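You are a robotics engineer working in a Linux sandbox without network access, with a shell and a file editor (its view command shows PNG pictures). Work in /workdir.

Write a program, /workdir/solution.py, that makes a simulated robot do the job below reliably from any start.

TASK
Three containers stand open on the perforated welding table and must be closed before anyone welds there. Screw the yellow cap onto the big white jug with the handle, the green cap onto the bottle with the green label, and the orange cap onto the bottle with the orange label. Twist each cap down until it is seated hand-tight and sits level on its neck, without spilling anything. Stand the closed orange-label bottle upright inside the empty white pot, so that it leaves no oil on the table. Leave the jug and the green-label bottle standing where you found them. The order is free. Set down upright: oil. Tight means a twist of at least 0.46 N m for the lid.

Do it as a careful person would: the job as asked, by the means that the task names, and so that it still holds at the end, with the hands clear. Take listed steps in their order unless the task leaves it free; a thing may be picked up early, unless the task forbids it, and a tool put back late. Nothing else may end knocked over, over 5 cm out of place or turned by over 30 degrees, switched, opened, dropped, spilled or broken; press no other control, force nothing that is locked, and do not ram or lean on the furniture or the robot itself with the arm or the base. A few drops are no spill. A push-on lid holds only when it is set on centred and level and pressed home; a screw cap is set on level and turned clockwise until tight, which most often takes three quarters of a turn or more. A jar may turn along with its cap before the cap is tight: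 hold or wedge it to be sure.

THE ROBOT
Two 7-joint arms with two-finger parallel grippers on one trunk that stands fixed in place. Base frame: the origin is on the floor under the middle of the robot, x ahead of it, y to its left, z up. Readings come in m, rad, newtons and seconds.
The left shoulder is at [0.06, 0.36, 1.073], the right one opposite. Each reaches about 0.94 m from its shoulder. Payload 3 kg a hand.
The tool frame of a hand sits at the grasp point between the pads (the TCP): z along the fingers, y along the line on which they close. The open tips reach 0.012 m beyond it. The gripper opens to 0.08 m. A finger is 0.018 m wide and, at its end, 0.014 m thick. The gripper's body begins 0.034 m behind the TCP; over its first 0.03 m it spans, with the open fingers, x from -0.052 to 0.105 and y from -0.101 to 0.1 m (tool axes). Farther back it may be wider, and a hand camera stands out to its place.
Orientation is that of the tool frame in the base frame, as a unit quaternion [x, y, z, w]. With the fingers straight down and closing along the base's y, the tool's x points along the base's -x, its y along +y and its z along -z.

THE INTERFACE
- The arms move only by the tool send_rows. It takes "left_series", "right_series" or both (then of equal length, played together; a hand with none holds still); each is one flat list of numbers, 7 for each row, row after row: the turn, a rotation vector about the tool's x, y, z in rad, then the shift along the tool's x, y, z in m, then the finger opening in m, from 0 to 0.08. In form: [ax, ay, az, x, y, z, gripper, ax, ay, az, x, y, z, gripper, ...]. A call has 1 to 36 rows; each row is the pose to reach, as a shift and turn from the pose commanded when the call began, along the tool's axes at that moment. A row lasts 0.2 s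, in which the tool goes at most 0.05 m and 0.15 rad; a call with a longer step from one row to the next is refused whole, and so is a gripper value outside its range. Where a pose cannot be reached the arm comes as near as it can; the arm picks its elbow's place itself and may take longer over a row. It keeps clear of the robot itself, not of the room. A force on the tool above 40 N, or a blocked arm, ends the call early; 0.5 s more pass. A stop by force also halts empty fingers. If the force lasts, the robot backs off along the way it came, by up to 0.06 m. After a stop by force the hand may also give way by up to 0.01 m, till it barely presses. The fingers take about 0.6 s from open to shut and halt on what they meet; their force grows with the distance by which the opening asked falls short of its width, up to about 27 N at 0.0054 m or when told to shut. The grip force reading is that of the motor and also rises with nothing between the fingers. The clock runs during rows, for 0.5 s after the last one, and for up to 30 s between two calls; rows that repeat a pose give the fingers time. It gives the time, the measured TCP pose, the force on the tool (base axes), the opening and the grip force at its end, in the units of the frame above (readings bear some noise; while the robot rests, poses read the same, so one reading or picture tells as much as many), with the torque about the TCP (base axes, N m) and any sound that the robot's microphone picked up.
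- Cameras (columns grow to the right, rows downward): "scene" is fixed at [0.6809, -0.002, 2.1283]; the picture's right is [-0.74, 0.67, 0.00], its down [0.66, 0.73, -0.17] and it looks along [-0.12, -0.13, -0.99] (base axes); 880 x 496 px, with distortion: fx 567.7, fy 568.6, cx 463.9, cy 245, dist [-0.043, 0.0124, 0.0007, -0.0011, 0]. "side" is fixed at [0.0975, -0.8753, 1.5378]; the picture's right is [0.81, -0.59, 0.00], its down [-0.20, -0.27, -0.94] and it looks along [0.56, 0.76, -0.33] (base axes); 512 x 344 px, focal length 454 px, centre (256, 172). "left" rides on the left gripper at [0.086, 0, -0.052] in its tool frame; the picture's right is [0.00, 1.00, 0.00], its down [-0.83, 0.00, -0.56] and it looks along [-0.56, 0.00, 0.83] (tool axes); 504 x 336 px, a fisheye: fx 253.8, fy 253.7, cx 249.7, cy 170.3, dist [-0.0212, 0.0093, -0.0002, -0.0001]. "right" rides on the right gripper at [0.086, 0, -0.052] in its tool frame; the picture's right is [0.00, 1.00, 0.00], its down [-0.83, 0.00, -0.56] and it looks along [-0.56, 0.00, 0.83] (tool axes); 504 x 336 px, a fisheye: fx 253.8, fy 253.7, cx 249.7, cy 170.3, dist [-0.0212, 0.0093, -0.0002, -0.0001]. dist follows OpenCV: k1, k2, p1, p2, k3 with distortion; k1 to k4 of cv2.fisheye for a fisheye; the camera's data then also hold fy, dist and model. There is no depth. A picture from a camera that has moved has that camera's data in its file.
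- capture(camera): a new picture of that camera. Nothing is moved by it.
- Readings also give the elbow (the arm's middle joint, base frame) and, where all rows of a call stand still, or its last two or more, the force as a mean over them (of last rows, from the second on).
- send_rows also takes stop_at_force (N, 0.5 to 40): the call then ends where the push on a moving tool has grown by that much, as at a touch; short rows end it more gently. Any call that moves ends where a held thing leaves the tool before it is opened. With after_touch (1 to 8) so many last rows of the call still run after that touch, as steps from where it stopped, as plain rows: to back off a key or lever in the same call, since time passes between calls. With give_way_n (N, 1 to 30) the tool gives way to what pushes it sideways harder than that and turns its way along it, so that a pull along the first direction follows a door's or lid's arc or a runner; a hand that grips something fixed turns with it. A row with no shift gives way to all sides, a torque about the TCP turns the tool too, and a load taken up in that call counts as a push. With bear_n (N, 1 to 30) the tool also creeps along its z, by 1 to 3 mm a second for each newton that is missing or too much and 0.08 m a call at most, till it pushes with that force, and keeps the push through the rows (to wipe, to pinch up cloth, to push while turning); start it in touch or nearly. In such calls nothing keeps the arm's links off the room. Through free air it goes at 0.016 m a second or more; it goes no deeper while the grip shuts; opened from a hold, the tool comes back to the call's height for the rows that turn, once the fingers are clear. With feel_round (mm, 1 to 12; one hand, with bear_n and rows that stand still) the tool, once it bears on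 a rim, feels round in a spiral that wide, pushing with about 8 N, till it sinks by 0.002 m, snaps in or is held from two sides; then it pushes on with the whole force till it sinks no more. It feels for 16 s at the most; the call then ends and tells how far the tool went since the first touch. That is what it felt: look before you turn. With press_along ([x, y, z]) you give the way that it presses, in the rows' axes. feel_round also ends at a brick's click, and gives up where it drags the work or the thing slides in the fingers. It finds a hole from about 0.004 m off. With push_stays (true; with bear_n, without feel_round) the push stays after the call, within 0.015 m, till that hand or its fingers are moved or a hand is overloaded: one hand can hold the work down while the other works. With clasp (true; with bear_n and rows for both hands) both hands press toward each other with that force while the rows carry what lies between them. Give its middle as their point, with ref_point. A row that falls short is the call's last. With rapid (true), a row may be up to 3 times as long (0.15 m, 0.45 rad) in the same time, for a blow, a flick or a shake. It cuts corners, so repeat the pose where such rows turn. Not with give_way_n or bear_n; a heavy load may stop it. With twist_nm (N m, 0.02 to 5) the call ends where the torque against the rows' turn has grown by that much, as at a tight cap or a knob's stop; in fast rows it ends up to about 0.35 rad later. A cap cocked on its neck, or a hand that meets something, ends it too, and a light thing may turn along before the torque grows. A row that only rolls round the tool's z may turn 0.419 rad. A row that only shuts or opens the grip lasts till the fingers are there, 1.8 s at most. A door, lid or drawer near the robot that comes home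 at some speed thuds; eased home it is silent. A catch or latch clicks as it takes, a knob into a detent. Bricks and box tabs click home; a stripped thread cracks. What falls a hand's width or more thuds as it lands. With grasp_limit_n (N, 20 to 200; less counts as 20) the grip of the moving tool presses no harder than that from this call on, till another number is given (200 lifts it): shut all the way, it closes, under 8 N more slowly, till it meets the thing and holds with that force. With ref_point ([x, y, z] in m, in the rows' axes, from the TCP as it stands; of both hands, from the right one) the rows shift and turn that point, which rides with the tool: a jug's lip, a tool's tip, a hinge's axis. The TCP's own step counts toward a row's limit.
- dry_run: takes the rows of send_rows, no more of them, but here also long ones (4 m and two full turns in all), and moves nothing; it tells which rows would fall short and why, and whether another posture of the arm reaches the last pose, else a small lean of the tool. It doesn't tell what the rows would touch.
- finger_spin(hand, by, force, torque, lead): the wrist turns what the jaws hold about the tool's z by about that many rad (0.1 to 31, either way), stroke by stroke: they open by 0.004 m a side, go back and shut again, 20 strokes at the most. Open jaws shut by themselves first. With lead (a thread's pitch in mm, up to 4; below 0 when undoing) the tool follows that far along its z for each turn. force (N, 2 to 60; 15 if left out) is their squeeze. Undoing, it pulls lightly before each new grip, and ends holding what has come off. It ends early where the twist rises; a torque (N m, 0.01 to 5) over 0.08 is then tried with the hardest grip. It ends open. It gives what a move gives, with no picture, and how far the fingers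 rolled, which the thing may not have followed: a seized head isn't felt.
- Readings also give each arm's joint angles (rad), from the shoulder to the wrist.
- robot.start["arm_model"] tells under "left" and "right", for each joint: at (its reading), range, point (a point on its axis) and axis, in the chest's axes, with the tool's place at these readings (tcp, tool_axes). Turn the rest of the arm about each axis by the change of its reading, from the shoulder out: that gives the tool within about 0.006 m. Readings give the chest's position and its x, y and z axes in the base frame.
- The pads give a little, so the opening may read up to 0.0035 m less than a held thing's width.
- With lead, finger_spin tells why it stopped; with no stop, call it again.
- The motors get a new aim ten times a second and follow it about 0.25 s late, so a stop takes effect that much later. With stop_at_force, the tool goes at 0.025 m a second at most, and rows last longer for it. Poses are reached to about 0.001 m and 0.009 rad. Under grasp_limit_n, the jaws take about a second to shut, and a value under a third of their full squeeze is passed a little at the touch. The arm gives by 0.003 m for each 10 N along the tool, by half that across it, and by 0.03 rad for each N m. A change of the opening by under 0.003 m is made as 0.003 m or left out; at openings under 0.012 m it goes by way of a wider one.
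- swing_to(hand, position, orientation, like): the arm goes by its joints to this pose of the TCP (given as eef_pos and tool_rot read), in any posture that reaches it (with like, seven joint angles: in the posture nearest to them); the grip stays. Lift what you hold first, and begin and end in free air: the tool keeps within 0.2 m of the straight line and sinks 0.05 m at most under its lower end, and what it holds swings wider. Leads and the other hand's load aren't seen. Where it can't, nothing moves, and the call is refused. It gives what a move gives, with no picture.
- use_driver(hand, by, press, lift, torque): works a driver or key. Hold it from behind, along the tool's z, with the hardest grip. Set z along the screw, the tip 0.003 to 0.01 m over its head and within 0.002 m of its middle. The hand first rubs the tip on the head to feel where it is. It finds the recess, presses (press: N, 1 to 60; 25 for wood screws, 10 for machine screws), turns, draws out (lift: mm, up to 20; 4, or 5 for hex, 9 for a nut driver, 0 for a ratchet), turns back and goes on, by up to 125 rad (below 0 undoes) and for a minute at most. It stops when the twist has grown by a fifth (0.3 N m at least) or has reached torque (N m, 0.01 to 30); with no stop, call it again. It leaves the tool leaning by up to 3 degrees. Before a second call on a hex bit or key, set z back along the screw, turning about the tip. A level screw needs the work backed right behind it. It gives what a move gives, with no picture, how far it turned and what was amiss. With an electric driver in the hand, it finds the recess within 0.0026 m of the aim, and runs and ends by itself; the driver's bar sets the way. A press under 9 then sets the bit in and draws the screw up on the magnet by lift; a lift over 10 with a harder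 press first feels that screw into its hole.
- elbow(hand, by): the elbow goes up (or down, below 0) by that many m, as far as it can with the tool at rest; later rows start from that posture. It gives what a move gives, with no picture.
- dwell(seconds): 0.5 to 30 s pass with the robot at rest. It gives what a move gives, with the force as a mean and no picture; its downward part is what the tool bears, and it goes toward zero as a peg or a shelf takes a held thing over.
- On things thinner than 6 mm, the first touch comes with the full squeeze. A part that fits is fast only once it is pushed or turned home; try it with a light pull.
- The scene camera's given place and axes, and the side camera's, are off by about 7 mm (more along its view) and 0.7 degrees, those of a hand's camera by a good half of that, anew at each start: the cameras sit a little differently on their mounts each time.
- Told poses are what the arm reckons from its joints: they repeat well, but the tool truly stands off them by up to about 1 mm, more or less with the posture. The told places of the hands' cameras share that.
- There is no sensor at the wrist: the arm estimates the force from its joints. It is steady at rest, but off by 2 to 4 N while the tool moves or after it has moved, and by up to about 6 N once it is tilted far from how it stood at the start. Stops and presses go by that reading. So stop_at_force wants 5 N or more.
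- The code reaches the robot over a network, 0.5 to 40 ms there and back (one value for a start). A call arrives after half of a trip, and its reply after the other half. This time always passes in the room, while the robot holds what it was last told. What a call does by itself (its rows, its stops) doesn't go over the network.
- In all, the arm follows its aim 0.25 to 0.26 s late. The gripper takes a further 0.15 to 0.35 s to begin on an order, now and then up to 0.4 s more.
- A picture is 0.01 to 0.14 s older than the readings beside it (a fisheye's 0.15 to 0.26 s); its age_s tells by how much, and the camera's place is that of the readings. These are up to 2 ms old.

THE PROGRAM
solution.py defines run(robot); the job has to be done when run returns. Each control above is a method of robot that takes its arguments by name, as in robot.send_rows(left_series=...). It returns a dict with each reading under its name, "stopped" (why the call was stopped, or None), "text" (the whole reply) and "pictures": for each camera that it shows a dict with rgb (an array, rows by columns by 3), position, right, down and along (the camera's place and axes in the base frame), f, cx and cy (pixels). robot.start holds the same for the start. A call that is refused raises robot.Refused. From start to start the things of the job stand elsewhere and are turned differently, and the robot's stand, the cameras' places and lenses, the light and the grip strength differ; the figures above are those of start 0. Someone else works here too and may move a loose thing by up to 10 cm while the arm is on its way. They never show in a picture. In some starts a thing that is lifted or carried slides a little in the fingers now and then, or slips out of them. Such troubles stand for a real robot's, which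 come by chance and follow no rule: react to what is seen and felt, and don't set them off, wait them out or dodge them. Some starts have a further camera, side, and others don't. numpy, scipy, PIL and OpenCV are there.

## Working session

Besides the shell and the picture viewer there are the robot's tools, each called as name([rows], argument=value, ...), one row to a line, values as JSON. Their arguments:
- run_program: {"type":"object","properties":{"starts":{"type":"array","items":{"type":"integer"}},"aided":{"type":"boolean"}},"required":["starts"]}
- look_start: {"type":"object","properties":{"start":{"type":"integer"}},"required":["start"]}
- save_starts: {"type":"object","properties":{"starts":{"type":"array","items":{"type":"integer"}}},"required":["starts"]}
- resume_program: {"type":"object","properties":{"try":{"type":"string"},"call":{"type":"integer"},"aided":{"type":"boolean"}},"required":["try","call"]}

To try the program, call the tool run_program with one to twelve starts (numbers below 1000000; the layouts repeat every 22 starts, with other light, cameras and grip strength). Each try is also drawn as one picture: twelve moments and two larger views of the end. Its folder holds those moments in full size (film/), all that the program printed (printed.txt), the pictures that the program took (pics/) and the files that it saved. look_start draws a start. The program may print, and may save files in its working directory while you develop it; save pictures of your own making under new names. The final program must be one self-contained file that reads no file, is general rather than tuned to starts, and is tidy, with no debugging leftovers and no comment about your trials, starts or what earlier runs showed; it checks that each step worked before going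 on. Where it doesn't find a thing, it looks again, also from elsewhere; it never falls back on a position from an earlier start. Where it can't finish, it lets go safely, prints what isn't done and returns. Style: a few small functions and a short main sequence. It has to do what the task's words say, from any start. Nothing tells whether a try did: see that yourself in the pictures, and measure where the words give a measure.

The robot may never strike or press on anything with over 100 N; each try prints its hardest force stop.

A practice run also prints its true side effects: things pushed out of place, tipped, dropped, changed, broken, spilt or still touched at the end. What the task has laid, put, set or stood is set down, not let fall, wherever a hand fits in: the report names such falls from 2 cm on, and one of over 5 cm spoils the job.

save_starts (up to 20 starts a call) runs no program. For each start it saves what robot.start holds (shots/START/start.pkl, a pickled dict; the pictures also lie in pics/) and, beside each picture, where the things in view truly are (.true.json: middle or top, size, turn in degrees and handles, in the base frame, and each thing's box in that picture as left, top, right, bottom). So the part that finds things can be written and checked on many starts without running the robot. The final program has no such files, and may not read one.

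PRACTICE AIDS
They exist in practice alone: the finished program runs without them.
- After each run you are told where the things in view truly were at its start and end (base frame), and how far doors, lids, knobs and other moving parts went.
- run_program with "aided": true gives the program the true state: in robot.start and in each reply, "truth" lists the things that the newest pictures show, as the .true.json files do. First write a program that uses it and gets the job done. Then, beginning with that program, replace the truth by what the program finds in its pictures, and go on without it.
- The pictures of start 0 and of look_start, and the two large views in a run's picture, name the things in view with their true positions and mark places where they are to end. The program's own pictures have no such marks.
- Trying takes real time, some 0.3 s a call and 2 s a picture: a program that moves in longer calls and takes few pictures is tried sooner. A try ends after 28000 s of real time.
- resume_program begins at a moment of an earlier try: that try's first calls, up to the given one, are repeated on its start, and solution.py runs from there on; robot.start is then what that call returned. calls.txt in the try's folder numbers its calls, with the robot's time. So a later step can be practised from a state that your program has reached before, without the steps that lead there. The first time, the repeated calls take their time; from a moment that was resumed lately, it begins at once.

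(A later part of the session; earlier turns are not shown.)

```bash
cd /workdir; cat dev/p1.py
```

```text
"""Screws the caps onto the jug and the two bottles, and stands the oil bottle in the pot."""
from contextlib import suppress
from dataclasses import dataclass
from itertools import product

import cv2
import numpy as np
from scipy.interpolate import interp1d
from scipy.optimize import least_squares
from scipy.spatial import Delaunay
from scipy.spatial.transform import Rotation

TABLE = 0.94          # height of the table top
TRAVEL = 1.29         # height at which the hands cross the table
HOVER = 0.06          # a hand pauses and looks this far above its goal
CLEAR = 0.027         # the fingers are clear of a thing this far above their grip
MARGIN = 0.006        # least planned gap between the robot and a thing
STROKE = 2.6          # turn of the wrist between two grips on a cap
REST = [0, -0.7, 0, 1.85, 0, 1.85, 0]
UP = np.array([0, 0, 1.0, 0, 0])


class Setback(Exception):
    """A step did not go as it should."""


@dataclass(eq=False)
class Thing:
    """Something that stands upright. Heights count from its base."""
    name: str
    colour: str
    height: float
    shape: list               # its layers: radius, top and, if it is a box, half the flat length and width
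    rings: list               # radius and height of the circles that the cameras measure
    grip: float = None        # height at which the fingers take it from above
    cap: 'Thing' = None
    collar: list = ()         # the ring in the cap's colour under a bottle's neck
    capped: bool = False
    tight: bool = False
    place: np.ndarray = None  # middle of its base
    yaw: float = 0
    was_at: np.ndarray = None  # where it stood before the robot shifted it
    was_yaw: float = 0         # how it was turned before the robot twisted its cap

    @property
    def radius(self):
        radius, _, *flats = self.shape[0]
        return radius + np.linalg.norm(flats)

    @property
    def seat(self):
        """Height of the base of its cap, once that is on."""
        return self.height - self.cap.height + (0.0034 if self.tight else 0.0064)

    @property
    def top(self):
        """The rings of its mouth, or of the cap on it."""
        return np.array([*self.collar, *np.add(self.cap.rings, [0, self.seat])] if self.capped else self.rings)

    @property
    def width(self):
        """Its width where the fingers take it."""
        return 2 * self.top[:, 0].max()


def bottle(colour, radius, height):
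    cap = Thing(f'{colour} cap', colour, 0.016, [(0.019, 0.016)],
                [(0.01885, 0.0006), (0.01895, 0.0144), (0.0181, 0.0162)], 0.0155)
    return Thing(f'{colour}-label bottle', colour, height,
                 [(radius, height - 0.053), (radius - 0.007, height - 0.033), (0.02, height + 0.006)],
                 [(0.0146, height)], height - 0.004, cap, [(0.018, height - 0.0185)])


def job_things():
    cap = Thing('yellow cap', 'yellow', 0.022, [(0.024, 0.022)],
                [(0.0237, 0.0003), (0.02345, 0.0187), (0.0228, 0.0211)], 0.019)
    jug = Thing('jug', 'yellow', 0.268, [(0.015, 0.228, 0.07, 0.044), (0.05, 0.245), (0.024, 0.274)],
                [(0.0208, 0.2558)], 0.267, cap)
    pot = Thing('pot', None, 0.07, [(0.058, 0.07)], [(0.057, 0.07)])
    return jug, bottle('orange', 0.036, 0.178), bottle('green', 0.04, 0.198), pot


# ---------------------------------------------------------------- arms
# A pose is (x, y, z, yaw, pitch): the jaws close horizontally, and the fingers point down,
# tilted by pitch toward the heading yaw.

def attitude(pose):
    return Rotation.from_euler('ZY', np.stack([pose[..., 3], np.pi - pose[..., 4]], -1))


def box(*spans):
    """Points that fill a box."""
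    return list(product(*(np.linspace(a, b, int((b - a) / 0.03) + 2) for a, b in spans)))


FINGERS = np.array(box((-0.009, 0.009), (-0.045, 0.045), (-0.01, 0.012))
                   + box((-0.011, 0.011), (-0.06, 0.06), (-0.034, -0.012)))
PALM = np.array(box((-0.028, 0.028), (-0.104, 0.104), (-0.12, -0.036))
                + box((-0.052, 0.112), (-0.016, 0.016), (-0.082, -0.05)))
LINK_RADII = np.array([0.07] * 4 + [0.065] * 7 + [0.06] * 3 + [0.05] * 4)


class Arm:
    def __init__(self, robot, side):
        self.robot, self.side, self.reading = robot, side, robot.start
        self.sign = 1 if side == 'left' else -1
        self.model = {key: np.array(value) for key, value in robot.start['arm_model'][side].items()}
        for key in 'point', 'tcp':
            self.model[key] += robot.start['chest position']
        self.home = np.array([0.36, 0.33 * self.sign, 1.4, -0.35 * self.sign, 0.12])
        self.pose = np.zeros(5)
        self.opening = 0.08
        self.trail = []           # the poses passed since home, to go back by
        self.taken_at = None      # the pose in which the thing that it carries was taken
        self.note(robot.start, 0)

    def read(self, name):
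        return np.array(self.reading[f'{self.side}_{name}'])

    def note(self, reading, near):
        """Keeps a reading and the pose that it tells, with the yaw counted near a given one."""
        self.reading = reading
        _, across, along = Rotation.from_quat(self.read('tool_rot')).as_matrix().T
        yaw = near + (np.arctan2(-across[0], across[1]) - near + np.pi) % (2 * np.pi) - np.pi
        pitch = np.arctan2(along @ [np.cos(yaw), np.sin(yaw), 0], -along[2])
        self.pose = np.array([*self.read('eef_pos'), yaw, pitch])

    def settle(self):
        self.note(self.robot.dwell(seconds=0.5), self.pose[3])

    def series(self, rows):
        return {f'{self.side}_series': np.c_[rows, np.full(len(rows), self.opening)].ravel().tolist()}

    def rows_to(self, poses):
        """The turns and shifts, along the tool's axes, that lead to the poses."""
        back = Rotation.from_quat(self.read('tool_rot')).inv()
        return np.c_[(back * attitude(poses)).as_rotvec(), back.apply(poses[:, :3] - self.pose[:3])]

    def can_follow(self, path):
        poses = np.linspace(path[:-1], path[1:], 4, axis=1)[:, 1:].reshape(-1, 5)
        return 'fall short' not in self.robot.dry_run(**self.series(self.rows_to(poses)))['text']

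    def send(self, rows, near=None, **options):
        """Plays rows; tells why they stopped, if they did."""
        self.note(self.robot.send_rows(**self.series(rows), **options), self.pose[3] if near is None else near)
        return self.reading['stopped']

    def glide(self, goal, pace=0.04, **options):
        """Goes straight to a pose; tells why it stopped, if it did."""
        way = goal - self.pose
        count = int(max(np.linalg.norm(way[:3]) / pace, np.linalg.norm(way[3:]) / 0.13)) + 1
        for poses in np.array_split(np.linspace(self.pose, goal, count + 1)[1:], count // 20 + 1):
            if self.send(self.rows_to(poses), poses[-1, 3], **options):
                return self.reading['stopped']
        return None

    def move(self, *poses, **options):
        """Goes through poses in free air."""
        for pose in poses:
            stop = self.glide(pose, **options)
            if stop or np.linalg.norm((pose - self.pose)[:3]) > 0.008:
                raise Setback(f'the {self.side} arm did not get through: {stop}')
            self.trail.append(pose)

    def lower(self, pose):
        """Lowers what the hand holds till it bears; tells how far above the pose that was."""
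        self.settle()
        self.glide(pose - 0.005 * UP, pace=0.003, stop_at_force=6)
        return self.pose[2] - pose[2]

    def grip(self, opening):
        """Opens or shuts the fingers; tells how far apart they end."""
        self.opening = min(opening, 0.08)
        self.send(np.zeros((1, 6)))
        return self.read('gripper_width')

    def take(self, width):
        """Shuts the fingers on something that wide."""
        if abs(self.grip(0) - width) > 0.005:
            raise Setback(f'the {self.side} hand did not get a proper grip')

    def let_go(self):
        if not self.opening:
            self.grip(self.read('gripper_width') + 0.016)
        self.taken_at = None

    def holds(self):
        return not self.opening and self.read('gripper_width') > 0.01

    def withdraw(self):
        """Goes home the way it came, and on that way puts back what it still carries."""
        self.settle()
        if self.taken_at is not None and not self.holds():
            self.taken_at, self.trail = None, list(self.approach(self.pose[None])[0])
        while self.taken_at is not None and self.trail[-1] is not self.taken_at:
            self.glide(self.trail.pop())
        if self.taken_at is not None:
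            self.lower(self.trail.pop())
        self.let_go()
        while self.trail:
            self.glide(self.trail.pop())
        self.opening = 0.08
        self.go_home()

    def go_home(self):
        self.move(self.home)
        self.trail = []
        if abs(self.read('joint angles')[2]) > 0.3:
            with suppress(self.robot.Refused):
                self.note(self.robot.swing_to(hand=self.side, position=self.home[:3].tolist(), like=REST,
                                              orientation=attitude(self.home).as_quat().tolist()), self.home[3])

    def forward(self, q):
        """Tool position and axes, joint points and joint axes for a batch of postures."""
        model, turn, shift, points, axes = self.model, np.eye(3)[None], np.zeros((len(q), 3)), [], []
        for angle, point, axis in zip((q - model['at']).T, model['point'], model['axis']):
            points.append(turn @ point + shift)
            turn = turn @ Rotation.from_rotvec(angle[:, None] * axis).as_matrix()
            axes.append(turn @ axis)
            shift = points[-1] - turn @ point
        return turn @ model['tcp'] + shift, turn @ model['tool_axes'].T, np.stack(points, 1), np.stack(axes, 1)

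    def solve(self, poses, q):
        """The postures near q that reach the poses, well within the joints' ranges, and their misses."""
        low, high = self.model['range'].T + [[0.15, 0.15, 0.15, 0.65, 0.15, 0.15, 0.15], [-0.15] * 7]
        for _ in range(4):
            tcp, tool, points, axes = self.forward(q)
            twist = (attitude(poses) * Rotation.from_matrix(tool).inv()).as_rotvec()
            miss = np.hstack([poses[:, :3] - tcp, 0.3 * twist])
            rates = np.concatenate([np.cross(axes, tcp[:, None] - points), 0.3 * axes], 2)
            step = rates @ np.linalg.solve(rates.transpose(0, 2, 1) @ rates + 1e-4 * np.eye(6), miss[..., None])
            q = np.clip(q + np.clip(step[..., 0], -0.5, 0.5), low, high)
        return q, np.linalg.norm(miss, axis=1)

    def body(self, q):
        """Points of the fingers and of the palm, and the middles of spheres along the links."""
        tcp, tool, points, axes = self.forward(q)
        shoulder, elbow, wrist, across = points[:, 1], points[:, 3], points[:, 5], axes[:, 5]
        links = ([shoulder + t * (elbow - shoulder) for t in np.linspace(0, 1, 4)]
                 + [elbow + t * (wrist - elbow) for t in np.linspace(0.1, 0.85, 7)]
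                 + [wrist + t * across for t in (-0.06, 0, 0.06)]
                 + [tcp - t * tool[..., 2] for t in (0.15, 0.18, 0.21, 0.24)])
        fingers, palm = (tcp[:, None] + part @ tool.transpose(0, 2, 1) for part in (FINGERS, PALM))
        return fingers, palm, np.stack(links, 1)

    def within_reach(self, poses):
        """The poses, drawn toward the shoulder as far as the arm's length demands."""
        wrist = poses[:, :3] - 0.207 * attitude(poses).as_matrix()[..., 2] - self.model['point'][0]
        span = np.linalg.norm(wrist[:, :2], axis=1, keepdims=True)
        excess = np.maximum(span - 0.08 - np.sqrt(0.7 ** 2 - wrist[:, 2:] ** 2), 0)
        return poses - np.pad(wrist[:, :2] * excess / span, ((0, 0), (0, 3)))

    def approach(self, poses, hover=HOVER):
        """The waypoints down to the poses: at travelling height, hovering, there."""
        above = poses + hover * UP
        gate = above + np.maximum(TRAVEL - above[:, 2:3], 0) * UP
        return [self.within_reach(gate), self.within_reach(above), poses]


# ---------------------------------------------------------------- planning

def gap(points, things, radii=0):
    """Least distance from each set of points to the things."""
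    least = np.ones(points.shape[:-1])
    for thing in things:
        x, y, z = np.moveaxis((points - thing.place) @ Rotation.from_euler('z', thing.yaw).as_matrix(), -1, 0)
        for radius, top, *flats in thing.shape:
            length, width = flats or (0, 0)
            out = np.sqrt(np.maximum(abs(x) - length, 0) ** 2 + np.maximum(abs(y) - width, 0) ** 2)
            least = np.minimum(least, np.sqrt(np.maximum(out - radius, 0) ** 2 + np.maximum(z - top, 0) ** 2))
    return (least - radii).min(-1)


@dataclass
class Plan:
    arm: Arm
    path: np.ndarray
    posture: np.ndarray
    merit: float


def best_plan(arm, waypoints, things, cost=0, beside=None):
    """Of several ways from home, the one with the most room for its cost; None if none is free."""
    paths = np.stack([np.tile(arm.home, (len(waypoints[0]), 1)), *waypoints], 1)
    q = np.tile(arm.solve(arm.home[None], np.array([REST], float))[0], (len(paths), 1))
    room, cost = np.full(len(paths), 0.03), cost + np.zeros(len(paths))
    for leg, t in product(range(len(waypoints)), np.linspace(0, 1, 6)[1:]):
        q, miss = arm.solve(paths[:, leg] * (1 - t) + paths[:, leg + 1] * t, q)
        fingers, palm, links = arm.body(q)
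        room = np.min([room, gap(np.hstack([fingers, palm]), things), palm[..., 2].min(1) - TABLE,
                       gap(links, things, LINK_RADII), (links[..., 2] - LINK_RADII).min(1) - TABLE], 0)
        if beside:
            apart = np.linalg.norm(links[:, :, None] - beside.arm.body(beside.posture[None])[2], axis=-1)
            room = np.minimum(room, (apart - LINK_RADII - LINK_RADII[:, None]).min((1, 2)) - 0.02)
        free = (miss < 0.001) & (room > MARGIN)
        paths, q, room, cost = paths[free], q[free], room[free], cost[free]
        if not free.any():
            return None
    merit = room - cost - 0.002 * np.square(q - REST).sum(1)
    return next((Plan(arm, paths[best, 1:], q[best], merit[best])
                 for best in np.argsort(-merit) if arm.can_follow(paths[best])), None)


def best_of(plans):
    return max(filter(None, plans), key=lambda plan: plan.merit, default=None)


def poses_at(point, yaws, pitches):
    return np.array([[*point, yaw, pitch] for yaw, pitch in product(np.radians(yaws), np.radians(pitches))])


def route(thing, goal, lift, things):
    """Three places through which a thing passes the others, as low and as straight as may be."""
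    turn = np.linspace(0, 2 * np.pi, 12)
    base = thing.radius * np.stack([np.cos(turn), np.sin(turn), 0 * turn], 1)
    ends = np.array([thing.place, goal])
    vias = sorted(ends.mean(0) + box((-0.18, 0.18), (-0.12, 0.12), (0, 0)),
                  key=lambda via: np.linalg.norm(ends - via, axis=1).sum() + 0.1 * np.linalg.norm(ends.mean(0) - via))
    for extra, room in product((0, 0.15) if lift > 0.01 else (0,), (0.03, 0.015)):
        for via in vias:
            places = np.array([ends[0], via, ends[1]])
            places[:, 2] = ends[:, 2].max() + lift + extra
            if gap(np.linspace(places[:2], places[1:], 20).reshape(-1, 1, 3) + base, things).min() > room:
                return places
    return None


def plan_carry(arms, thing, goal, lift, things):
    """Plans to take a thing from above, shift it without turning it, and let go."""
    places = route(thing, goal, lift, things)
    if places is None:
        return None
    take = poses_at(thing.place + [0, 0, thing.grip], range(-180, 181, 10), (-24, -12, 0, 12, 24, 36))
    up, via, over, put = (take + [*(place - thing.place), 0, 0] for place in (*places, goal))
    return best_of(best_plan(arm, [*arm.approach(take), up, via, over, *arm.approach(put + CLEAR * UP, 0.035)[::-1]],
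                             things, 0.04 * np.abs(take[:, 4])) for arm in arms)


def plan_put(arm, cap, things, floor):
    """Plans to lay a cap down on a free spot between the arms."""
    for spot in free_spots(np.array([0.5, -0.05, TABLE]), cap.radius, things, floor):
        plan = best_plan(arm, arm.approach(poses_at(spot + [0, 0, cap.grip], range(-90, 91, 15), [0])), things)
        if plan:
            return plan
    return None


def plan_hold(arm, bottle, place, things):
    """Plans to come down round a bottle with level fingers, the camera over the hand."""
    poses = poses_at(place + [0, 0, bottle.height - 0.1], range(-315, 316, 15), [-90])
    poses[:, :3] -= 0.007 * attitude(poses).as_matrix()[..., 2]
    gate, hover, _ = arm.approach(poses, 0.17)
    return best_plan(arm, [gate + [0, 0, 0, 0, 0.8], hover, poses], things)


def plan_twist(arm, vessel, place, things, beside=None):
    """Plans to take the cap on a vessel from straight above and turn it by a stroke."""
    poses = poses_at(place + [0, 0, vessel.height + 0.005], range(-90, 181, 15), [0])
    return best_plan(arm, [*arm.approach(poses), poses - [0, 0, 0, STROKE, 0]], things, beside=beside)


def plan_closing(arms, vessel, place, things):
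    """The plans of the hand that turns the cap and, for a bottle, of the hand that holds it."""
    pairs = []
    for turner, holder in arms, arms[::-1]:
        twist, hold = plan_twist(turner, vessel, place, things), None
        if twist and vessel.collar:
            hold = plan_hold(holder, vessel, place, things)
            twist = hold and plan_twist(turner, vessel, place, things, hold)
        if twist:
            pairs.append((twist, hold))
    return max(pairs, key=lambda pair: sum(plan.merit for plan in pair if plan), default=None)


def free_spots(near, radius, things, floor):
    """Places with room for a thing, ever farther from a given one; floor tells where the table is bare."""
    for far, angle in product(np.arange(0.03, 0.22, 0.03), np.radians(range(0, 360, 20))):
        spot = near + [far * np.cos(angle), far * np.sin(angle), 0]
        if floor.find_simplex(spot[:2]) >= 0 and gap(spot[None], things, radius) > 0.03:
            yield spot
```

```bash
cd /workdir; cat dev/p3.py
```

```text
# ---------------------------------------------------------------- the bench

FIELD = np.array([0.6, -0.07, TABLE]), (0.3, 0.66)    # middle and reach of the table within the arms' range
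LOOKOUTS = np.array([[[0.54, 0.44, 1.39, -1.4, -0.3], [0.58, 0.26, 1.36, -0.2, -0.1], [0.56, 0.02, 1.33, 1.2, -0.45]],
                     [[0.66, 0.46, 1.36, -0.8, -0.3], [0.66, 0.1, 1.35, -0.5, -0.2], [0.48, 0.14, 1.36, -0.1, -0.35]]])


class Bench:
    """The robot, and what it knows of the things on the table."""

    def __init__(self, robot):
        self.robot, self.arms = robot, [Arm(robot, 'left'), Arm(robot, 'right')]
        self.jug, self.oil, self.coolant, self.pot = job_things()
        self.vessels = [self.jug, self.oil, self.coolant]
        self.mounts = {camera: np.zeros(6) for camera in ('scene', 'left', 'right')}
        self.sightings, self.floor = [], None

    def things(self):
        return [*(vessel.cap for vessel in self.vessels if not vessel.capped), self.pot, *self.vessels[::-1]]

    def others(self, *some):
        return [thing for thing in self.things() if thing not in some and thing.place is not None]

    def look(self, arm=None):
        camera = arm.side if arm else 'scene'
        if arm:
            arm.settle()
        return View(self.robot.capture(camera=camera)['pictures'][camera], self.mounts[camera])

    def tour(self, lookouts):
        views = [self.look()]
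        for arm in self.arms:
            views.append(self.look(arm))
            for pose in lookouts * [1, arm.sign, 1, arm.sign, 1]:
                arm.move(pose)
                views.append(self.look(arm))
            arm.go_home()
        return views

    def find(self, thing, views):
        """Looks for a thing all over the table, and notes where at least two views show it."""
        place, score = search(views, thing, *FIELD, 0.003)
        spot, middle, seen = object(), [0, 0, thing.top[:, 1].mean()], []
        for view in views:
            if view.shows(place + middle):
                fit = locate(view, thing, place, 0.01 if view.mount.any() else 0.03)
                if fit.share > 0.5:
                    seen.append(sighting(view, spot, fit.place + middle))
        LOG('find', thing, score=score, n=len(seen), place=place)
        thing.place = None
        if len(seen) > 1 and score > (0.45 if len(thing.top) > 1 else 0.22):
            self.sightings += seen
            thing.place = np.array([*calibrate(self.sightings)[spot], TABLE])

    def survey(self):
        """Finds every thing anew; if one is missing, it looks from other places too."""
        views = []
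        for lookouts in LOOKOUTS:
            views += self.tour(lookouts)
            for vessel in self.vessels:
                vessel.capped = True
                LOG('capped', vessel, on=search(views, vessel, *FIELD, 0.003)[1], off=search(views, vessel.cap, *FIELD, 0.003)[1])
                vessel.capped = search(views, vessel, *FIELD, 0.003)[1] > search(views, vessel.cap, *FIELD, 0.003)[1]
                vessel.tight &= vessel.capped
            for thing in self.things():
                self.find(thing, views)
            if self.others() == self.things():
                break
        if self.jug.place is not None:
            self.jug.yaw = box_yaw(views, self.jug)
        if self.floor is None and len(self.others()) > 2:
            self.floor = Delaunay([thing.place[:2] for thing in self.others()], qhull_options='QJ')
        LOG('survey', self)


def sight(view, thing):
    """Measures a thing from close by; tells how a pose must shift to follow it."""
    fit = locate(view, thing, thing.place, 0.02)
    LOG('sight', thing, fit=fit)
    shift, thing.place = fit.place - thing.place, fit.place
    if fit.share < 0.46 or np.linalg.norm(shift) > 0.013:
        raise Setback(f'the {thing.name} is not where it was')
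    return np.r_[shift, 0, 0]


# ---------------------------------------------------------------- steps

NUDGES = 0.001 * np.array([[0, 0], [0, 0], [1, 0], [-1, 0], [0, 1], [0, -1], [2, 0], [-2, 0]])


def turn_over(bench, giver, cap):
    """Passes a cap that was taken upside down to the other hand, which lays it down the right way up."""
    giver.move(*giver.trail[-2::-1], giver.home)
    taker = bench.arms[giver.sign > 0]
    plan = plan_put(taker, cap, bench.others(cap), bench.floor)
    if not plan:
        raise Setback(f'there is no room to turn the {cap.name} over')
    (gate, hover, put), quarter = plan.path, taker.sign * np.pi / 2
    facing = np.array([0.5, 0.0855 * taker.sign, 1.36, quarter, -np.pi / 2])
    roll, reach = np.linspace(0, [[0, 0, quarter, 0, 0, 0], [0, 0, 0, 0, 0, 0.07]], 6, axis=1)[:, 1:]
    giver.move(np.array([0.5, 0, 1.36, -quarter, giver.taken_at[4] - np.pi / 2]))
    taker.opening = cap.width + 0.02
    taker.move(facing)
    taker.send(roll)
    try:
        taker.send(reach, stop_at_force=12)
        taker.take(cap.width)
        giver.let_go()
        giver.trail, taker.taken_at = [], put
        taker.trail = [gate, hover, put, hover, gate, taker.home, facing]
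    finally:
        taker.send(-reach)
        taker.send(-roll, facing[3])
    giver.withdraw()
    taker.withdraw()


def fetch(bench, thing, goal, lift):
    """Takes a thing from above and brings it over a goal. Gives the arm, and the poses there and away."""
    plan = plan_carry(bench.arms, thing, goal, lift, bench.others(thing))
    if not plan:
        raise Setback(f'there is no free way to carry the {thing.name}')
    arm, (gate, hover, take, up, via, over, put, away, leave) = plan.arm, plan.path
    LOG('fetch', thing, arm=arm.side, pose=np.degrees(take[3:]))
    arm.opening = thing.width + 0.02
    arm.move(gate, hover)
    view = bench.look(arm)
    shift = sight(view, thing)
    arm.move(take + shift + CLEAR * UP)
    arm.move(take + shift, stop_at_force=12)
    arm.take(thing.width)
    arm.taken_at = arm.trail[-1] = arm.pose
    if not thing.cap and is_upturned(view, thing):
        turn_over(bench, arm, thing)
        raise Setback(f'the {thing.name} had to be turned over first')
    arm.move(up + shift, via, over)
    return arm, put - CLEAR * UP, [leave, away]


def leave(arm, way_out):
    """Lets go of a thing that stands, and goes home."""
    if not arm.holds():
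        raise Setback(f'something slipped out of the {arm.side} hand')
    arm.let_go()
    arm.trail = [*way_out, arm.pose + CLEAR * UP]
    arm.withdraw()


def carry(bench, bottle, goal, lift):
    arm, put, way_out = fetch(bench, bottle, goal, lift)
    high = arm.lower(put)
    LOG('lowered', bottle, high=high)
    if high > 0.011:
        raise Setback(f'the {bottle.name} did not come down all the way')
    leave(arm, way_out)
    bottle.place = goal


def seating_pose(view, arm, cap, goal):
    """The pose that brings the cap level to a goal, however it has slid between the fingers."""
    turn, middle = attitude(arm.pose), [0, 0, cap.top[:, 1].mean()]
    carried = (turn * attitude(arm.taken_at).inv()).apply(cap.place + middle - arm.taken_at[:3])
    hinge = turn.apply([0, 1, 0])
    fit = trace(view, cap, arm.pose[:3] + carried - middle, hinge)
    LOG('inhand', cap, fit=fit, slide=fit.place - (arm.pose[:3] + carried - middle))
    if fit.share < 0.35:
        raise Setback(f'the {cap.name} sits badly in the fingers')
    offset = Rotation.from_rotvec(-fit.tilt * hinge).apply(arm.pose[:3] - fit.place - middle)
    return np.r_[goal + middle + offset, arm.pose[3], arm.pose[4] + fit.tilt]


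def put_cap_on(bench, vessel):
    """Sets the cap on the neck; where it meets the rim, it is lifted and aimed anew."""
    seat = [0, 0, vessel.seat]
    arm, _, way_out = fetch(bench, vessel.cap, vessel.place + seat, HOVER)
    for nudge in NUDGES:
        view = bench.look(arm)
        sight(view, vessel)
        aside = Rotation.from_euler('z', arm.pose[3]).apply([*nudge, 0])
        pose = seating_pose(view, arm, vessel.cap, vessel.place + seat + aside)
        arm.move(pose + CLEAR * UP, pose + (vessel.height - vessel.seat + 0.004) * UP)
        LOG('pre', vessel.cap, miss=(arm.pose - pose)[:2] * 1000)
        high = arm.lower(pose)
        LOG('lowered', vessel.cap, high=high, miss=(arm.pose - pose)[:2], force=arm.read('contact_force'))
        if abs(high) < 0.003:
            leave(arm, way_out)
            vessel.capped = True
            return
        arm.move(pose + CLEAR * UP, pose + HOVER * UP)
    raise Setback(f'the {vessel.cap.name} does not go onto the neck')


def hold_bottle(bench, plan, bottle):
    arm, (lookout, hover, pose) = plan.arm, plan.path
    arm.move(lookout)
    shift = sight(bench.look(arm), bottle)
    arm.move(hover + shift)
    arm.move(pose + shift + 0.125 * UP, pose + shift + 0.075 * UP, pace=0.02)
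    arm.move(pose + shift, stop_at_force=15)
    arm.take(2 * bottle.radius - 0.002)
    LOG('hold', bottle, arm=arm.side, width=arm.read('gripper_width'), force=arm.read('contact_force'))


def reach_cap(bench, plan, vessel):
    """Brings the open fingers round the cap on a vessel; gives that pose."""
    arm, (gate, hover, pose, _) = plan.arm, plan.path
    arm.opening = vessel.width + 0.016
    arm.move(gate, hover)
    sight(bench.look(arm), vessel)
    pose = np.r_[vessel.place + [0, 0, vessel.seat + vessel.cap.grip - 0.002], pose[3:]]
    arm.move(pose + CLEAR * UP)
    arm.move(pose, stop_at_force=12)
    return pose


def turn_a_step(arm, step, **options):
    """Turns the hand clockwise; tells the torque on it."""
    if arm.send([[0, 0, step, 0, 0, 0]], **options):
        raise Setback(f'the {arm.side} hand was stopped while it turned')
    return arm.read('wrist_torque')[2]


def is_tight(twists):
    """Whether the twist has risen well above what is asked, or the vessel slides along under it.

    Once it slides, only part of the twist is left by the time the hand has come to rest."""
    return np.mean(twists[-3:]) > 0.55 or np.mean(twists[-15:]) > 0.28


def screw_down(arm, pose, width, push):
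    """Turns the cap till it is tight, bearing down on it, in steps that get finer as it resists."""
    idle, twists = np.mean([turn_a_step(arm, 0.12) for _ in range(8)]), [0] * 15
    for _ in range(3):
        arm.glide(pose + 0.002 * UP)
        arm.glide(pose)
        arm.take(width)
        arm.send(np.zeros((12, 6)), bear_n=push)
        while pose[3] - arm.pose[3] < STROKE - 0.1 and not is_tight(twists):
            twists.append(turn_a_step(arm, 0.05 if max(twists[-2:]) > 0.2 else 0.12, bear_n=push) - idle)
        LOG('stroke', arm, idle=idle, twists=twists[15:], force=arm.read('contact_force'), grip=arm.read('grasp_force'), dz=arm.pose[2] - pose[2])
        arm.send([[0, 0, 0, 0, 0, -0.0004 * push]])
        arm.let_go()
        if is_tight(twists):
            return
    raise Setback('the cap does not get tight')


def tighten(bench, vessel):
    """A bottle is held by the other hand meanwhile; the jug is pressed onto the table."""
    plans = plan_closing(bench.arms, vessel, vessel.place, bench.others(vessel))
    if not plans:
        raise Setback(f'the {vessel.name} is out of reach')
    twist, hold = plans
    if hold:
        hold_bottle(bench, hold, vessel)
    screw_down(twist.arm, reach_cap(bench, twist, vessel), vessel.width, 8 if hold else 30)
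    vessel.tight = True
    for plan in filter(None, plans):
        plan.arm.withdraw()


def turned_by(jug):
    return (jug.yaw - jug.was_yaw + np.pi / 2) % np.pi - np.pi / 2


def turn_back(bench, jug):
    """Undoes the turn that the jug made along with its cap."""
    plans = plan_closing(bench.arms, jug, jug.place, bench.others(jug))
    if not plans:
        raise Setback('the jug is out of reach')
    arm, pose = plans[0].arm, reach_cap(bench, plans[0], jug)
    arm.move(pose - [0, 0, 0, STROKE / 2, 0])
    arm.take(jug.width)
    arm.glide(arm.pose - [0, 0, 0, turned_by(jug), 0])
    arm.withdraw()


def bring_within_reach(bench, vessel):
    """Shifts a bottle that the two hands cannot work on where it stands."""
    others = bench.others(vessel)
    if plan_closing(bench.arms, vessel, vessel.place, others):
        return
    for spot in free_spots(vessel.place, vessel.radius, others, bench.floor) if vessel.collar else ():
        if plan_closing(bench.arms, vessel, spot, others) and plan_carry(bench.arms, vessel, spot, 0.012, others):
            if vessel.was_at is None:
                vessel.was_at = vessel.place
            carry(bench, vessel, spot, 0.012)
            return
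    raise Setback(f'there is no place within reach to close the {vessel.name}')


def shortcoming(bench, vessel):
    """What is still amiss with a vessel, if anything."""
    if vessel.place is None:
        return 'was not found'
    if not vessel.tight:
        return 'is not tightly closed'
    if vessel is bench.oil and (bench.pot.place is None or np.linalg.norm(vessel.place - bench.pot.place) > 0.025):
        return 'is not in the pot'
    if vessel is bench.coolant and vessel.was_at is not None and np.linalg.norm(vessel.place - vessel.was_at) > 0.015:
        return 'is not back in its place'
    if vessel is bench.jug and abs(turned_by(vessel)) > 0.33:
        return 'is turned'
    return None


def work_on(bench, vessel):
    """Does what is left to do with a vessel."""
    for thing in vessel, vessel.cap, bench.pot:
        if thing in bench.things() and thing.place is None and (thing is not bench.pot or vessel is bench.oil and vessel.tight):
            raise Setback(f'the {thing.name} was not found')
    if not vessel.tight:
        bring_within_reach(bench, vessel)
        if not vessel.capped:
            put_cap_on(bench, vessel)
            vessel.was_yaw = vessel.yaw
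        tighten(bench, vessel)
    if shortcoming(bench, vessel):
        if vessel is bench.jug:
            turn_back(bench, vessel)
        elif vessel is bench.coolant:
            carry(bench, vessel, vessel.was_at, 0.012)
        elif bench.pot.place is not None:
            carry(bench, vessel, bench.pot.place + [0, 0, 0.004], 0.095)


def retreat(bench):
    """Takes both hands back, the upper one first; tells whether they got home."""
    for arm in sorted(bench.arms, key=lambda arm: -arm.pose[2]):
        with suppress(Setback, bench.robot.Refused):
            arm.withdraw()
    return all(np.linalg.norm(arm.pose - arm.home) < 0.05 for arm in bench.arms)


def run(robot):
    bench = Bench(robot)
    tries = dict.fromkeys(bench.vessels, 0)
    for _ in range(16):
        if not retreat(bench):
            break
        try:
            bench.survey()
            pending = [vessel for vessel in bench.vessels if shortcoming(bench, vessel) and tries[vessel] < 5]
            if not pending:
                break
            vessel = min(pending, key=tries.get)
            tries[vessel] += 1
            work_on(bench, vessel)
        except (Setback, robot.Refused) as setback:
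            print('Setback:', setback)
    retreat(bench)
    for vessel in bench.vessels:
        if shortcoming(bench, vessel):
            print(f'Not done: the {vessel.name} {shortcoming(bench, vessel)}.')
```

```bash
cd /workdir; cat dev/p2.py; cat dev/dbg.py; cat dev/rep.py; cat dev/lg.py; cat dev/mk.sh
```

```text
# ---------------------------------------------------------------- seeing

HUES = {'green': (165, 28), 'orange': (26, 13), 'yellow': (52, 17)}


class View:
    """A picture, as maps of darkness and of each colour, and the camera that took it."""

    def __init__(self, picture, mount):
        self.lens, self.mount = picture, mount
        self.told = np.array(picture['position']), np.array([picture[axis] for axis in ('right', 'down', 'along')]).T
        rgb = picture['rgb'].astype(np.float32)
        light = rgb.mean(2)
        grey = (light > 60) & (light < 235) & (np.ptp(rgb, axis=2) < 0.3 * light)
        rgb /= np.median(rgb[grey] / light[grey, None], axis=0)
        hue, saturation, value = cv2.split(cv2.cvtColor(rgb, cv2.COLOR_RGB2HSV))
        vivid = np.clip((saturation - 0.08) / 0.25, 0, 1) * np.clip(value / 20 - 1, 0, 1)
        self.colours = {name: vivid * np.clip((width - abs(hue - mid)) / 5, 0, 1) for name, (mid, width) in HUES.items()}
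        self.rgb, self.dark = rgb, -np.log(light + 15)
        self.clear = np.zeros_like(light)
        self.clear[4:-4, 4:-4] = 1
        if picture['model'] == 'fisheye':
            rows, columns = np.indices(light.shape)
            aside = abs(columns - picture['cx'])
            self.clear[(np.hypot(aside, rows - picture['cy']) > 265) | (rows > 232) & (aside > 65) & (aside < rows - 80)] = 0

    @property
    def camera(self):
        """Its place and axes, corrected for the way in which it sits on its mount."""
        eye, axes = self.told
        return eye + axes @ self.mount[:3], axes @ Rotation.from_rotvec(self.mount[3:]).as_matrix()

    def pixels(self, points):
        (eye, axes), lens, k = self.camera, self.lens, self.lens['dist']
        x, y, z = np.moveaxis((points - eye) @ axes, -1, 0)
        aside = np.hypot(x, y) + 1e-9
        if lens['model'] == 'fisheye':
            angle = np.arctan2(aside, z)
            scale = angle * np.polyval([*k[::-1], 1], angle ** 2) / aside
        else:
            scale = np.polyval([k[1], k[0], 1], (aside / z) ** 2) / z
        return np.stack([x * scale * lens['f'] + lens['cx'], y * scale * lens['fy'] + lens['cy']], -1).astype(np.float32)

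    def shows(self, point):
        """Whether a point lies in the picture and is seen steeply enough to be measured."""
        ray = self.camera[0] - point
        return self.sample(self.clear, point[None, None])[0, 0] > 0 and ray[2] > 0.55 * np.linalg.norm(ray)

    def sample(self, image, points):
        return cv2.remap(image, self.pixels(points), None, cv2.INTER_LINEAR, borderMode=cv2.BORDER_REPLICATE)


def band(inner, outer, step):
    """A kernel that averages over a ring, and the direction of each of its cells."""
    cells = np.arange(-int(outer / step) - 1, int(outer / step) + 2)
    spots = cells[:, None] + 1j * cells
    kernel = np.clip(abs(spots) - inner / step + 1, 0, 1) * np.clip(outer / step - abs(spots) + 1, 0, 1)
    return kernel / kernel.sum(), np.angle(spots)


def evidence(view, thing, places):
    """For a grid of places, how much the view speaks for each of the thing's marks there."""
    step, (radius, high) = places[1, 0, 0] - places[0, 0, 0], thing.top[-3:].mean(0)

    def plane(image, height):
        return view.sample(image, places + [0, 0, height]).astype(float)

    def mean(image, inner, outer):
        return cv2.filter2D(image, -1, band(inner, outer, step)[0])

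    def circle(image, order, noise):
        slope = -(cv2.Sobel(image, -1, 0, 1) + 1j * cv2.Sobel(image, -1, 1, 0)) / 8
        slope = (slope / np.hypot(abs(slope), noise * step)) ** order
        kernel, angle = band(radius, radius, step)
        return (cv2.filter2D(slope.real, -1, kernel * np.cos(order * angle))
                + cv2.filter2D(slope.imag, -1, kernel * np.sin(order * angle)))

    if len(thing.top) > 1:
        colour = plane(view.colours[thing.colour], high)
        return [mean(colour, 0, 0.8 * radius) - 1.5 * mean(colour, 1.5 * radius, 2 * radius)]
    dark = plane(view.dark, high)
    if not thing.cap:
        return [circle(dark, 2, 5)]
    if not thing.collar:
        body = np.clip(plane(view.dark, 0.2) - np.median(view.dark), -0.3, 0.3)
        return [circle(dark, 1, 15), np.minimum(mean(dark, 0, 0.8 * radius) - mean(dark, 1.2 * radius, 2 * radius), 0.6), 0.2 - mean(body, 0.03, 0.055)]
    collar = plane(view.colours[thing.colour], high - 0.016)
    return [circle(dark, 1, 15), mean(collar, 0.016, 0.018) - mean(collar, 0.026, 0.03)]


def search(views, thing, middle, reach, step):
    """The place within reach of a middle at which the views show the thing best, and how well."""
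    edge = int(0.06 / step)
    xs, ys = (step * np.arange(-int(far / step) - edge, int(far / step) + edge + 1) for far in np.broadcast_to(reach, 2))
    places = middle + np.dstack(np.broadcast_arrays(xs[:, None], ys, 0))
    tops, marks, weights = places + [0, 0, thing.height], 0, 0.1
    for view in views:
        rays = view.camera[0] - tops
        weight = view.sample(view.clear, tops) * rays[..., 2] ** 2 / np.square(rays).sum(-1)
        marks += weight * np.array(evidence(view, thing, places))
        weights += weight
    score = cv2.GaussianBlur(np.maximum(marks / weights, 0).prod(0) ** (1 / len(marks)), (0, 0), 0.7)
    score, places = score[edge:-edge, edge:-edge], places[edge:-edge, edge:-edge]
    return places.reshape(-1, 3)[score.argmax()], score.max()


RING = np.array([[np.cos(angle), np.sin(angle), 0] for angle in np.linspace(0, 2 * np.pi, 60, endpoint=False)])


@dataclass
class Fit:
    """An outline laid over a picture, and the share of it that lies on edges."""
    place: np.ndarray
    tilt: float
    swell: float
    share: float


def edges(view, thing, line, normals, reach):
    """How many pixels outside each point of a line the thing's edge is seen, and how clearly."""
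    offsets = np.arange(-reach - 1.5, reach + 1.5, 0.125, np.float32)

    def profiles(image, aside=0):
        return cv2.remap(image, line[:, None] + normals[:, None] * (offsets[:, None] + aside), None, cv2.INTER_LINEAR)

    rise = np.gradient(cv2.GaussianBlur(profiles(view.rgb), (0, 0), 4, sigmaY=0.5), axis=1)
    edge = np.linalg.norm(rise, axis=2)
    if len(thing.top) > 1:
        colour = view.colours[thing.colour]
        edge *= np.clip(2 * (profiles(colour, -2) - profiles(colour, 2)), 0.1, 1)
    elif thing.cap:
        edge *= rise.sum(2) > 0
    found = offsets[edge.argmax(1)]
    return found, np.clip(edge.max(1) / (np.median(edge.max(1)) + 0.1), 0, 1) * (abs(found) < offsets[-2])


def trace(view, thing, place, hinge=None):
    """Fits the outline of a thing that stands, or of one that can sink and tilt between jaws along a hinge."""
    middle = np.array([0, 0, thing.top[:, 1].mean()])
    rings = np.concatenate([np.c_[radius * RING + [0, 0, height] - middle, RING] for radius, height in thing.top])
    pixel = np.linalg.norm(view.camera[0] - place - middle) / view.lens['f']
    values, steps, reaches = np.r_[place, 0, 0], np.diag([1.0, 1, 1, 50, 1]), [0.003, 0.0015, 0.0007]
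    if hinge is None:
        steps, hinge = steps[[0, 1, 4]], np.zeros(3)
    else:
        steps, reaches = np.array([[*hinge, 0, 0], *steps[2:]]), [0.008, *reaches]

    def project(spots, values):
        turn = Rotation.from_rotvec(values[3] * hinge)
        return view.pixels(values[:3] + middle + turn.apply(spots[:, :3] + values[4] * spots[:, 3:]))

    for reach in np.divide(reaches, pixel):
        corners = project(rings, values)
        hull = cv2.convexHull(corners, returnPoints=False).ravel()
        hull = np.r_[hull, hull[0]]
        run = np.r_[0, np.linalg.norm(np.diff(corners[hull], axis=0), axis=1).cumsum()]
        spots = interp1d(run, rings[hull], axis=0)(np.linspace(0, run[-1], 80, endpoint=False))
        line = project(spots, values)
        normals = (np.roll(line, -1, 0) - np.roll(line, 1, 0))[:, ::-1] * np.float32([1, -1])
        normals /= np.linalg.norm(normals, axis=1, keepdims=True)
        found, clarity = edges(view, thing, line, normals, reach)
        rates = np.stack([((project(spots, values + pixel * step) - line) * normals).sum(1) for step in steps], 1)
        moves = least_squares(lambda moves: np.r_[clarity * (rates @ moves - found), 0.01 * moves],
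                              np.zeros(len(steps)), loss='cauchy', f_scale=max(0.5, 0.1 * reach)).x
        values = values + pixel * moves @ steps
    share = np.mean(clarity * (abs(rates @ moves - found) < 0.7)) * (abs(values[4]) < 0.0012 + pixel)
    return Fit(values[:3], *values[3:], share)


def locate(view, thing, near, reach):
    """Where a view shows a thing that stands within reach of a place."""
    place, _ = search([view], thing, near, reach, 0.002)
    away = (place - view.camera[0]) * [1, 1, 0] / (view.camera[0][2] - place[2] - thing.height)
    return max((trace(view, thing, start) for start in (place, place + 0.009 * away, near)), key=lambda fit: fit.share)


def is_upturned(view, cap):
    """Whether a cap shows a bright rim round a dark inside, rather than an even top."""
    rim, inside = (view.sample(view.dark, cap.place + [0, 0, cap.height] + np.multiply.outer(cap.radius - insets, RING))
                   for insets in (np.array([0.0008, 0.0016, 0.0024]), np.array([0.005, 0.006])))
    return np.median(inside.mean(0) - rim.min(0)) > 0.42


def box_yaw(views, thing):
    """The turn of a box-shaped thing, to within half a turn, from the edges of its foot and its shoulders."""
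    radius, _, length, width = thing.shape[0]
    along, yaws = np.linspace(-0.9, 0.9, 12), np.radians(np.arange(0, 180, 2))
    half = np.r_[length + radius + 1j * width * along, length * along + 1j * (width + radius)]
    turns = np.exp(1j * yaws)[:, None]
    spots, normals, score = np.r_[half, -half] * turns, np.repeat([1, 1j, -1, -1j], 12) * turns, 0
    for view, height in product(views, (0, 0.12, 0.21)):
        inner, outer = (thing.place + np.dstack([side.real, side.imag, np.full(side.shape, height)])
                        for side in (spots - 0.003 * normals, spots + 0.003 * normals))
        contrast = np.linalg.norm(view.sample(view.rgb, inner) - view.sample(view.rgb, outer), axis=2)
        facing = ((outer - inner) * (view.camera[0] - outer)).sum(2) > 0
        score += (np.minimum(contrast, 30) * view.sample(view.clear, outer) * (~facing / 2 if height else facing)).sum(1)
    return yaws[score.argmax()]


@dataclass
class Sighting:
    """A line of sight, in a camera's own axes, to a spot at a known height."""
    spot: object
    height: float
    line: np.ndarray
    noise: float
    told: tuple
    mount: np.ndarray


def sighting(view, spot, point):
    line = (point - view.camera[0]) @ view.camera[1]
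    return Sighting(spot, point[2], line, np.hypot(0.0003, 0.2 * np.linalg.norm(line) / view.lens['f']), view.told, view.mount)


def calibrate(sightings):
    """Corrects the cameras' mounts, so that the lines of sight to each spot meet; gives where they do."""
    mounts = {id(seen.mount): seen.mount for seen in sightings}
    spots = list(dict.fromkeys(seen.spot for seen in sightings))
    rows, wanted = [], []
    for seen in sightings:
        (eye, axes), line = seen.told, seen.line
        across = (np.eye(3) - np.outer(line, line) / (line @ line)) / seen.noise
        row = np.zeros((3, 6 * len(mounts) + 2 * len(spots)))
        row[:, 6 * list(mounts).index(id(seen.mount)):][:, :6] = across @ np.c_[-np.eye(3), np.cross(np.eye(3), line)]
        row[:, 6 * len(mounts) + 2 * spots.index(seen.spot):][:, :2] = across @ axes.T[:, :2]
        rows.append(row)
        wanted.append(across @ axes.T @ (eye - [0, 0, seen.height]))
    rows, wanted, trust = np.array(rows), np.array(wanted), np.ones(len(rows))
    prior = np.diag(np.r_[np.tile([0.005] * 3 + [0.008] * 3, len(mounts)), np.full(2 * len(spots), 100)] ** -2)
    for _ in range(6):
        weighted = (rows * trust[:, None, None]).reshape(-1, len(prior)).T
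        best = np.linalg.solve(weighted @ rows.reshape(-1, len(prior)) + prior, weighted @ wanted.ravel())
        trust = 1 / (1 + np.square(rows @ best - wanted).sum(1) / 4)
    for mount, values in zip(mounts.values(), best[:6 * len(mounts)].reshape(-1, 6)):
        mount[:] = values
    return dict(zip(spots, best[6 * len(mounts):].reshape(-1, 2)))


# ================================================================ development wrapper
import pickle, traceback, time
EVENTS=[]; PICS=[]; STATE={'t':0,'n':0}
def LOG(tag, thing, **kw):
    if tag=='survey':
        kw=dict(places={t.name:t.place for t in thing.things()},yaw=thing.jug.yaw,mounts={k:v.copy() for k,v in thing.mounts.items()},capped=[v.capped for v in thing.vessels])
    for k,v in list(kw.items()):
        if isinstance(v,Fit): kw[k]=dict(v.__dict__)
    EVENTS.append(dict(tag=tag,name=getattr(thing,'name',getattr(thing,'side','')),t=STATE['t'],call=STATE['n'],pic=len(PICS)-1,was=getattr(thing,'place',None),**kw))
class Spy:
    def __init__(s,robot): s.r=robot
    def __getattr__(s,k):
        f=getattr(s.r,k)
        if k in('start','Refused'): return f
        def call(**kw):
            r=f(**kw); STATE['n']+=1; STATE['t']=r.get('time_s',STATE['t'])
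            if k=='capture':
                p=dict(r['pictures'][kw['camera']]); p['jpg']=cv2.imencode('.png',p.pop('rgb'))[1]
                PICS.append(dict(cam=kw['camera'],pic=p,truth=r.get('truth'),read=STATE.get('read'),t=STATE['t']))
            else: STATE['read']={a:b for a,b in r.items() if a.startswith(('left_','right_'))}
            t=r.get('text',''); i=t.lower().find('sound')
            if r.get('stopped') and kw.get('stop_at_force')!=6 or i>=0:
                side='left' if 'left_series' in kw else 'right'
                LOG('stop',None,why=r.get('stopped'),pos=r.get(side+'_eef_pos'),force=r.get(side+'_contact_force'),sound=t[i:i+80] if i>=0 else '')
            return r
        return call
job=run
def run(robot):
    try: (globals().get('experiment') or job)(Spy(robot))
    except Exception: print(traceback.format_exc()[-900:])
    print('t',STATE['t'],'cpu',round(time.process_time()))
    pickle.dump(dict(events=EVENTS,pics=PICS,start={k:v for k,v in robot.start.items() if k!='pictures'}),open('log.pkl','wb'))
import pickle,sys,glob,numpy as np,os
np.set_printoptions(precision=1,suppress=True,floatmode='fixed',linewidth=220)
def short(n): return {'orange-label bottle':'oil','green-label bottle':'cool'}.get(n,n.replace(' cap','C'))
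def report(f,tags=None):
    D=pickle.load(open(f+'/log.pkl','rb')); print('==',os.path.basename(f),open(f+'/printed.txt').read().strip().replace('\n',' | ')[:900])
    line=''
    for e in D['events']:
        t=e['tag']; n=short(e['name'])
        if tags and t not in tags: continue
        if t=='capped': line+=f" {n} {e['on']:.2f}/{e['off']:.2f}"; continue
        if t=='find': line+=f" |{n} {e['score']:.2f} {e['n']}"; continue
        h=f"{e['t']:4.0f} c{e['call']} p{e['pic']} {t} {n}"
        if t=='survey': print(h,line,'yaw %.0f'%np.degrees(e['yaw'])); line=''
        elif t=='sight': f_=e['fit']; print(h,(f_['place']-e['was'])[:2]*1000,'sh %.2f sw %.1f'%(f_['share'],f_['swell']*1000))
        elif t=='inhand': f_=e['fit']; print(h,e['slide']*1000,'tilt %.1f sh %.2f sw %.1f'%(np.degrees(f_['tilt']),f_['share'],f_['swell']*1000))
        elif t=='lowered': print(h,'high %.1f'%(e['high']*1000),e.get('miss',0)*1000,e.get('force',''))
        elif t=='stroke': print(h,'idle %.2f grip %.0f dz %.1f'%(e['idle'],e['grip'],e['dz']*1000),e['force'],len(e['twists']),'mean %.2f'%np.mean(e['twists'][:21]),' '.join('%.0f'%(100*x) for x in e['twists'][-12:]))
        else: print(h,{k:(np.round(v,4).tolist() if isinstance(v,(np.ndarray,float)) else v) for k,v in e.items() if k not in('tag','name','t','call','pic','was')})
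if __name__=='__main__':
    for f in sorted(glob.glob('/workdir/runs/'+sys.argv[1])): report(f,sys.argv[2:])
import pickle,glob,sys,os
exec(open('/workdir/dev/p1.py').read()+open('/workdir/dev/p2.py').read())
np.set_printoptions(precision=3,suppress=True,linewidth=200)
def load(f): return pickle.load(open(f+'/log.pkl','rb'))
def rgb(P): return cv2.imdecode(P['pic']['jpg'],1)
def view(D,i):
    P=D['pics'][i]; S=[e for e in D['events'] if e['tag']=='survey']; m=([e for e in S if e['pic']<=i] or S)[-1]['mounts']
    return View(dict(P['pic'],rgb=rgb(P)),m[P['cam']].copy())
def montage(ims,name,cols=3):
    h=max(i.shape[0] for i in ims); w=max(i.shape[1] for i in ims); M=np.zeros((h*((len(ims)+cols-1)//cols),w*cols,3),np.uint8)
    for k,i in enumerate(ims): M[k//cols*h:k//cols*h+i.shape[0],k%cols*w:k%cols*w+i.shape[1]]=i
    cv2.imwrite(name,M[...,::-1])
class R: pass
def arms_of(D):
    r=R(); r.start=D['start']; return [Arm(r,'left'),Arm(r,'right')]
cd /workdir/dev; cat p1.py p2.py p3.py $1 dbg.py > ../solution.py; python3 -m py_compile ../solution.py && wc -l ../solution.py
```

```bash
cd /workdir; python3 dev/rep.py '030_start125' | cut -c1-330 | head -120; ls runs/030_start125; cat runs/030_start125/printed.txt | tail -40
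```

```text
== 030_start125 Setback: the left arm did not get through: None | Setback: the left arm did not get through: None | Setback: the left arm did not get through: None | Setback: the left arm did not get through: None | Setback: the left arm did not get through: None | Setback: the left arm did not get through: None | Setback: the l
  40 c30 p8 survey   jug 0.30/0.88 oil 0.29/0.85 cool 0.15/0.88 |yellowC 0.88 8 |orangeC 0.91 9 |greenC 0.95 9 |pot 0.66 8 |cool 0.34 5 |oil 0.44 3 |jug 0.53 3 yaw 146
  40 c32 p8 fetch yellowC {'arm': 'right', 'pose': [-20.0, 0.0]}
  52 c36 p9 sight yellowC [ 0.0 -0.3] sh 0.90 sw 0.0
  64 c44 p10 sight jug [ 0.3 -0.2] sh 0.90 sw 0.0
  64 c44 p10 inhand yellowC [ 0.2  0.5 -0.2] tilt -0.2 sh 0.80 sw 0.1
  66 c46 p10 pre yellowC {'miss': [-0.6256, 0.1453]}
  69 c48 p10 lowered yellowC high 0.1 [0.4 0.1] [1.4 1.3 0.6]
  81 c59 p11 sight jug [0.4 0.5] sh 0.86 sw -0.0
 113 c94 p11 stroke right idle -0.01 grip 32 dz -3.6 [ 6.0 -1.3 29.0] 21 mean 0.02 9 15 9 -4 -2 4 4 2 -1 5 8 -1
 141 c122 p11 stroke right idle -0.01 grip 32 dz -3.4 [ 3.8  0.0 29.4] 42 mean 0.02 -7 -2 12 10 -4 7 16 35 38 53 69 52
 192 c161 p20 survey   jug 0.85/0.24 oil 0.29/0.93 cool 0.15/0.95 |orangeC 0.93 9 |greenC 0.95 9 |pot 0.67 8 |cool 0.35 5 |oil 0.46 3 |jug 0.85 3 yaw 146
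 192 c170 p20 fetch oil {'arm': 'right', 'pose': [30.0, 12.0]}
 203 c174 p21 sight oil [ 0.1 -0.5] sh 0.92 sw -0.2
 215 c182 p21 lowered oil high 0.2 0 
 222 c190 p21 fetch orangeC {'arm': 'right', 'pose': [60.0, 0.0]}
 228 c194 p22 sight orangeC [ 0.6 -0.3] sh 0.88 sw 0.0
 238 c202 p23 sight oil [-1.6 -0.6] sh 0.79 sw 0.1
 238 c202 p23 inhand orangeC [ 0.5 -0.3  0.1] tilt 0.1 sh 0.67 sw -0.0
 240 c204 p23 pre orangeC {'miss': [0.0769, -0.611]}
 243 c206 p23 lowered orangeC high 0.3 [ 0.8 -0.4] [ 1.8 -0.9  0.4]
 257 c219 p24 sight oil [ 0.5 -0.2] sh 0.91 sw 0.4
 266 c224 p24 hold oil {'arm': 'left', 'width': 0.0702, 'force': [0.9, -4.3, 3.2]}
 274 c229 p25 sight oil [0.3 0.6] sh 0.83 sw 0.2
 305 c264 p25 stroke right idle -0.05 grip 32 dz -1.4 [-1.4 -2.3  8.0] 21 mean 0.04 0 7 15 9 4 6 10 1 -10 2 0 4
 334 c293 p25 stroke right idle -0.05 grip 32 dz -0.2 [ 0.6 -2.3  7.8] 43 mean 0.04 6 25 11 6 2 -2 17 42 40 50 64 55
 362 c313 p25 fetch oil {'arm': 'right', 'pose': [50.0, 0.0]}
 367 c317 p26 sight oil [-0.4 -0.8] sh 0.81 sw 0.1
 385 c326 p26 lowered oil high -0.6 0 
calls.txt
film
film.png
log.pkl
pics
printed.txt
solution.py
Setback: the left arm did not get through: None
Setback: the left arm did not get through: None
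Setback: the left arm did not get through: None
Setback: the left arm did not get through: None
Setback: the left arm did not get through: None
Setback: the left arm did not get through: None
Setback: the left arm did not get through: None
Setback: the left arm did not get through: None
Setback: the left arm did not get through: None
Setback: the left arm did not get through: None
Setback: the left arm did not get through: None
Setback: the left arm did not get through: None
Setback: the left arm did not get through: None
Setback: the left arm did not get through: None
Not done: the orange-label bottle is not tightly closed.
Not done: the green-label bottle is not tightly closed.
t 1094.3 cpu 91
```

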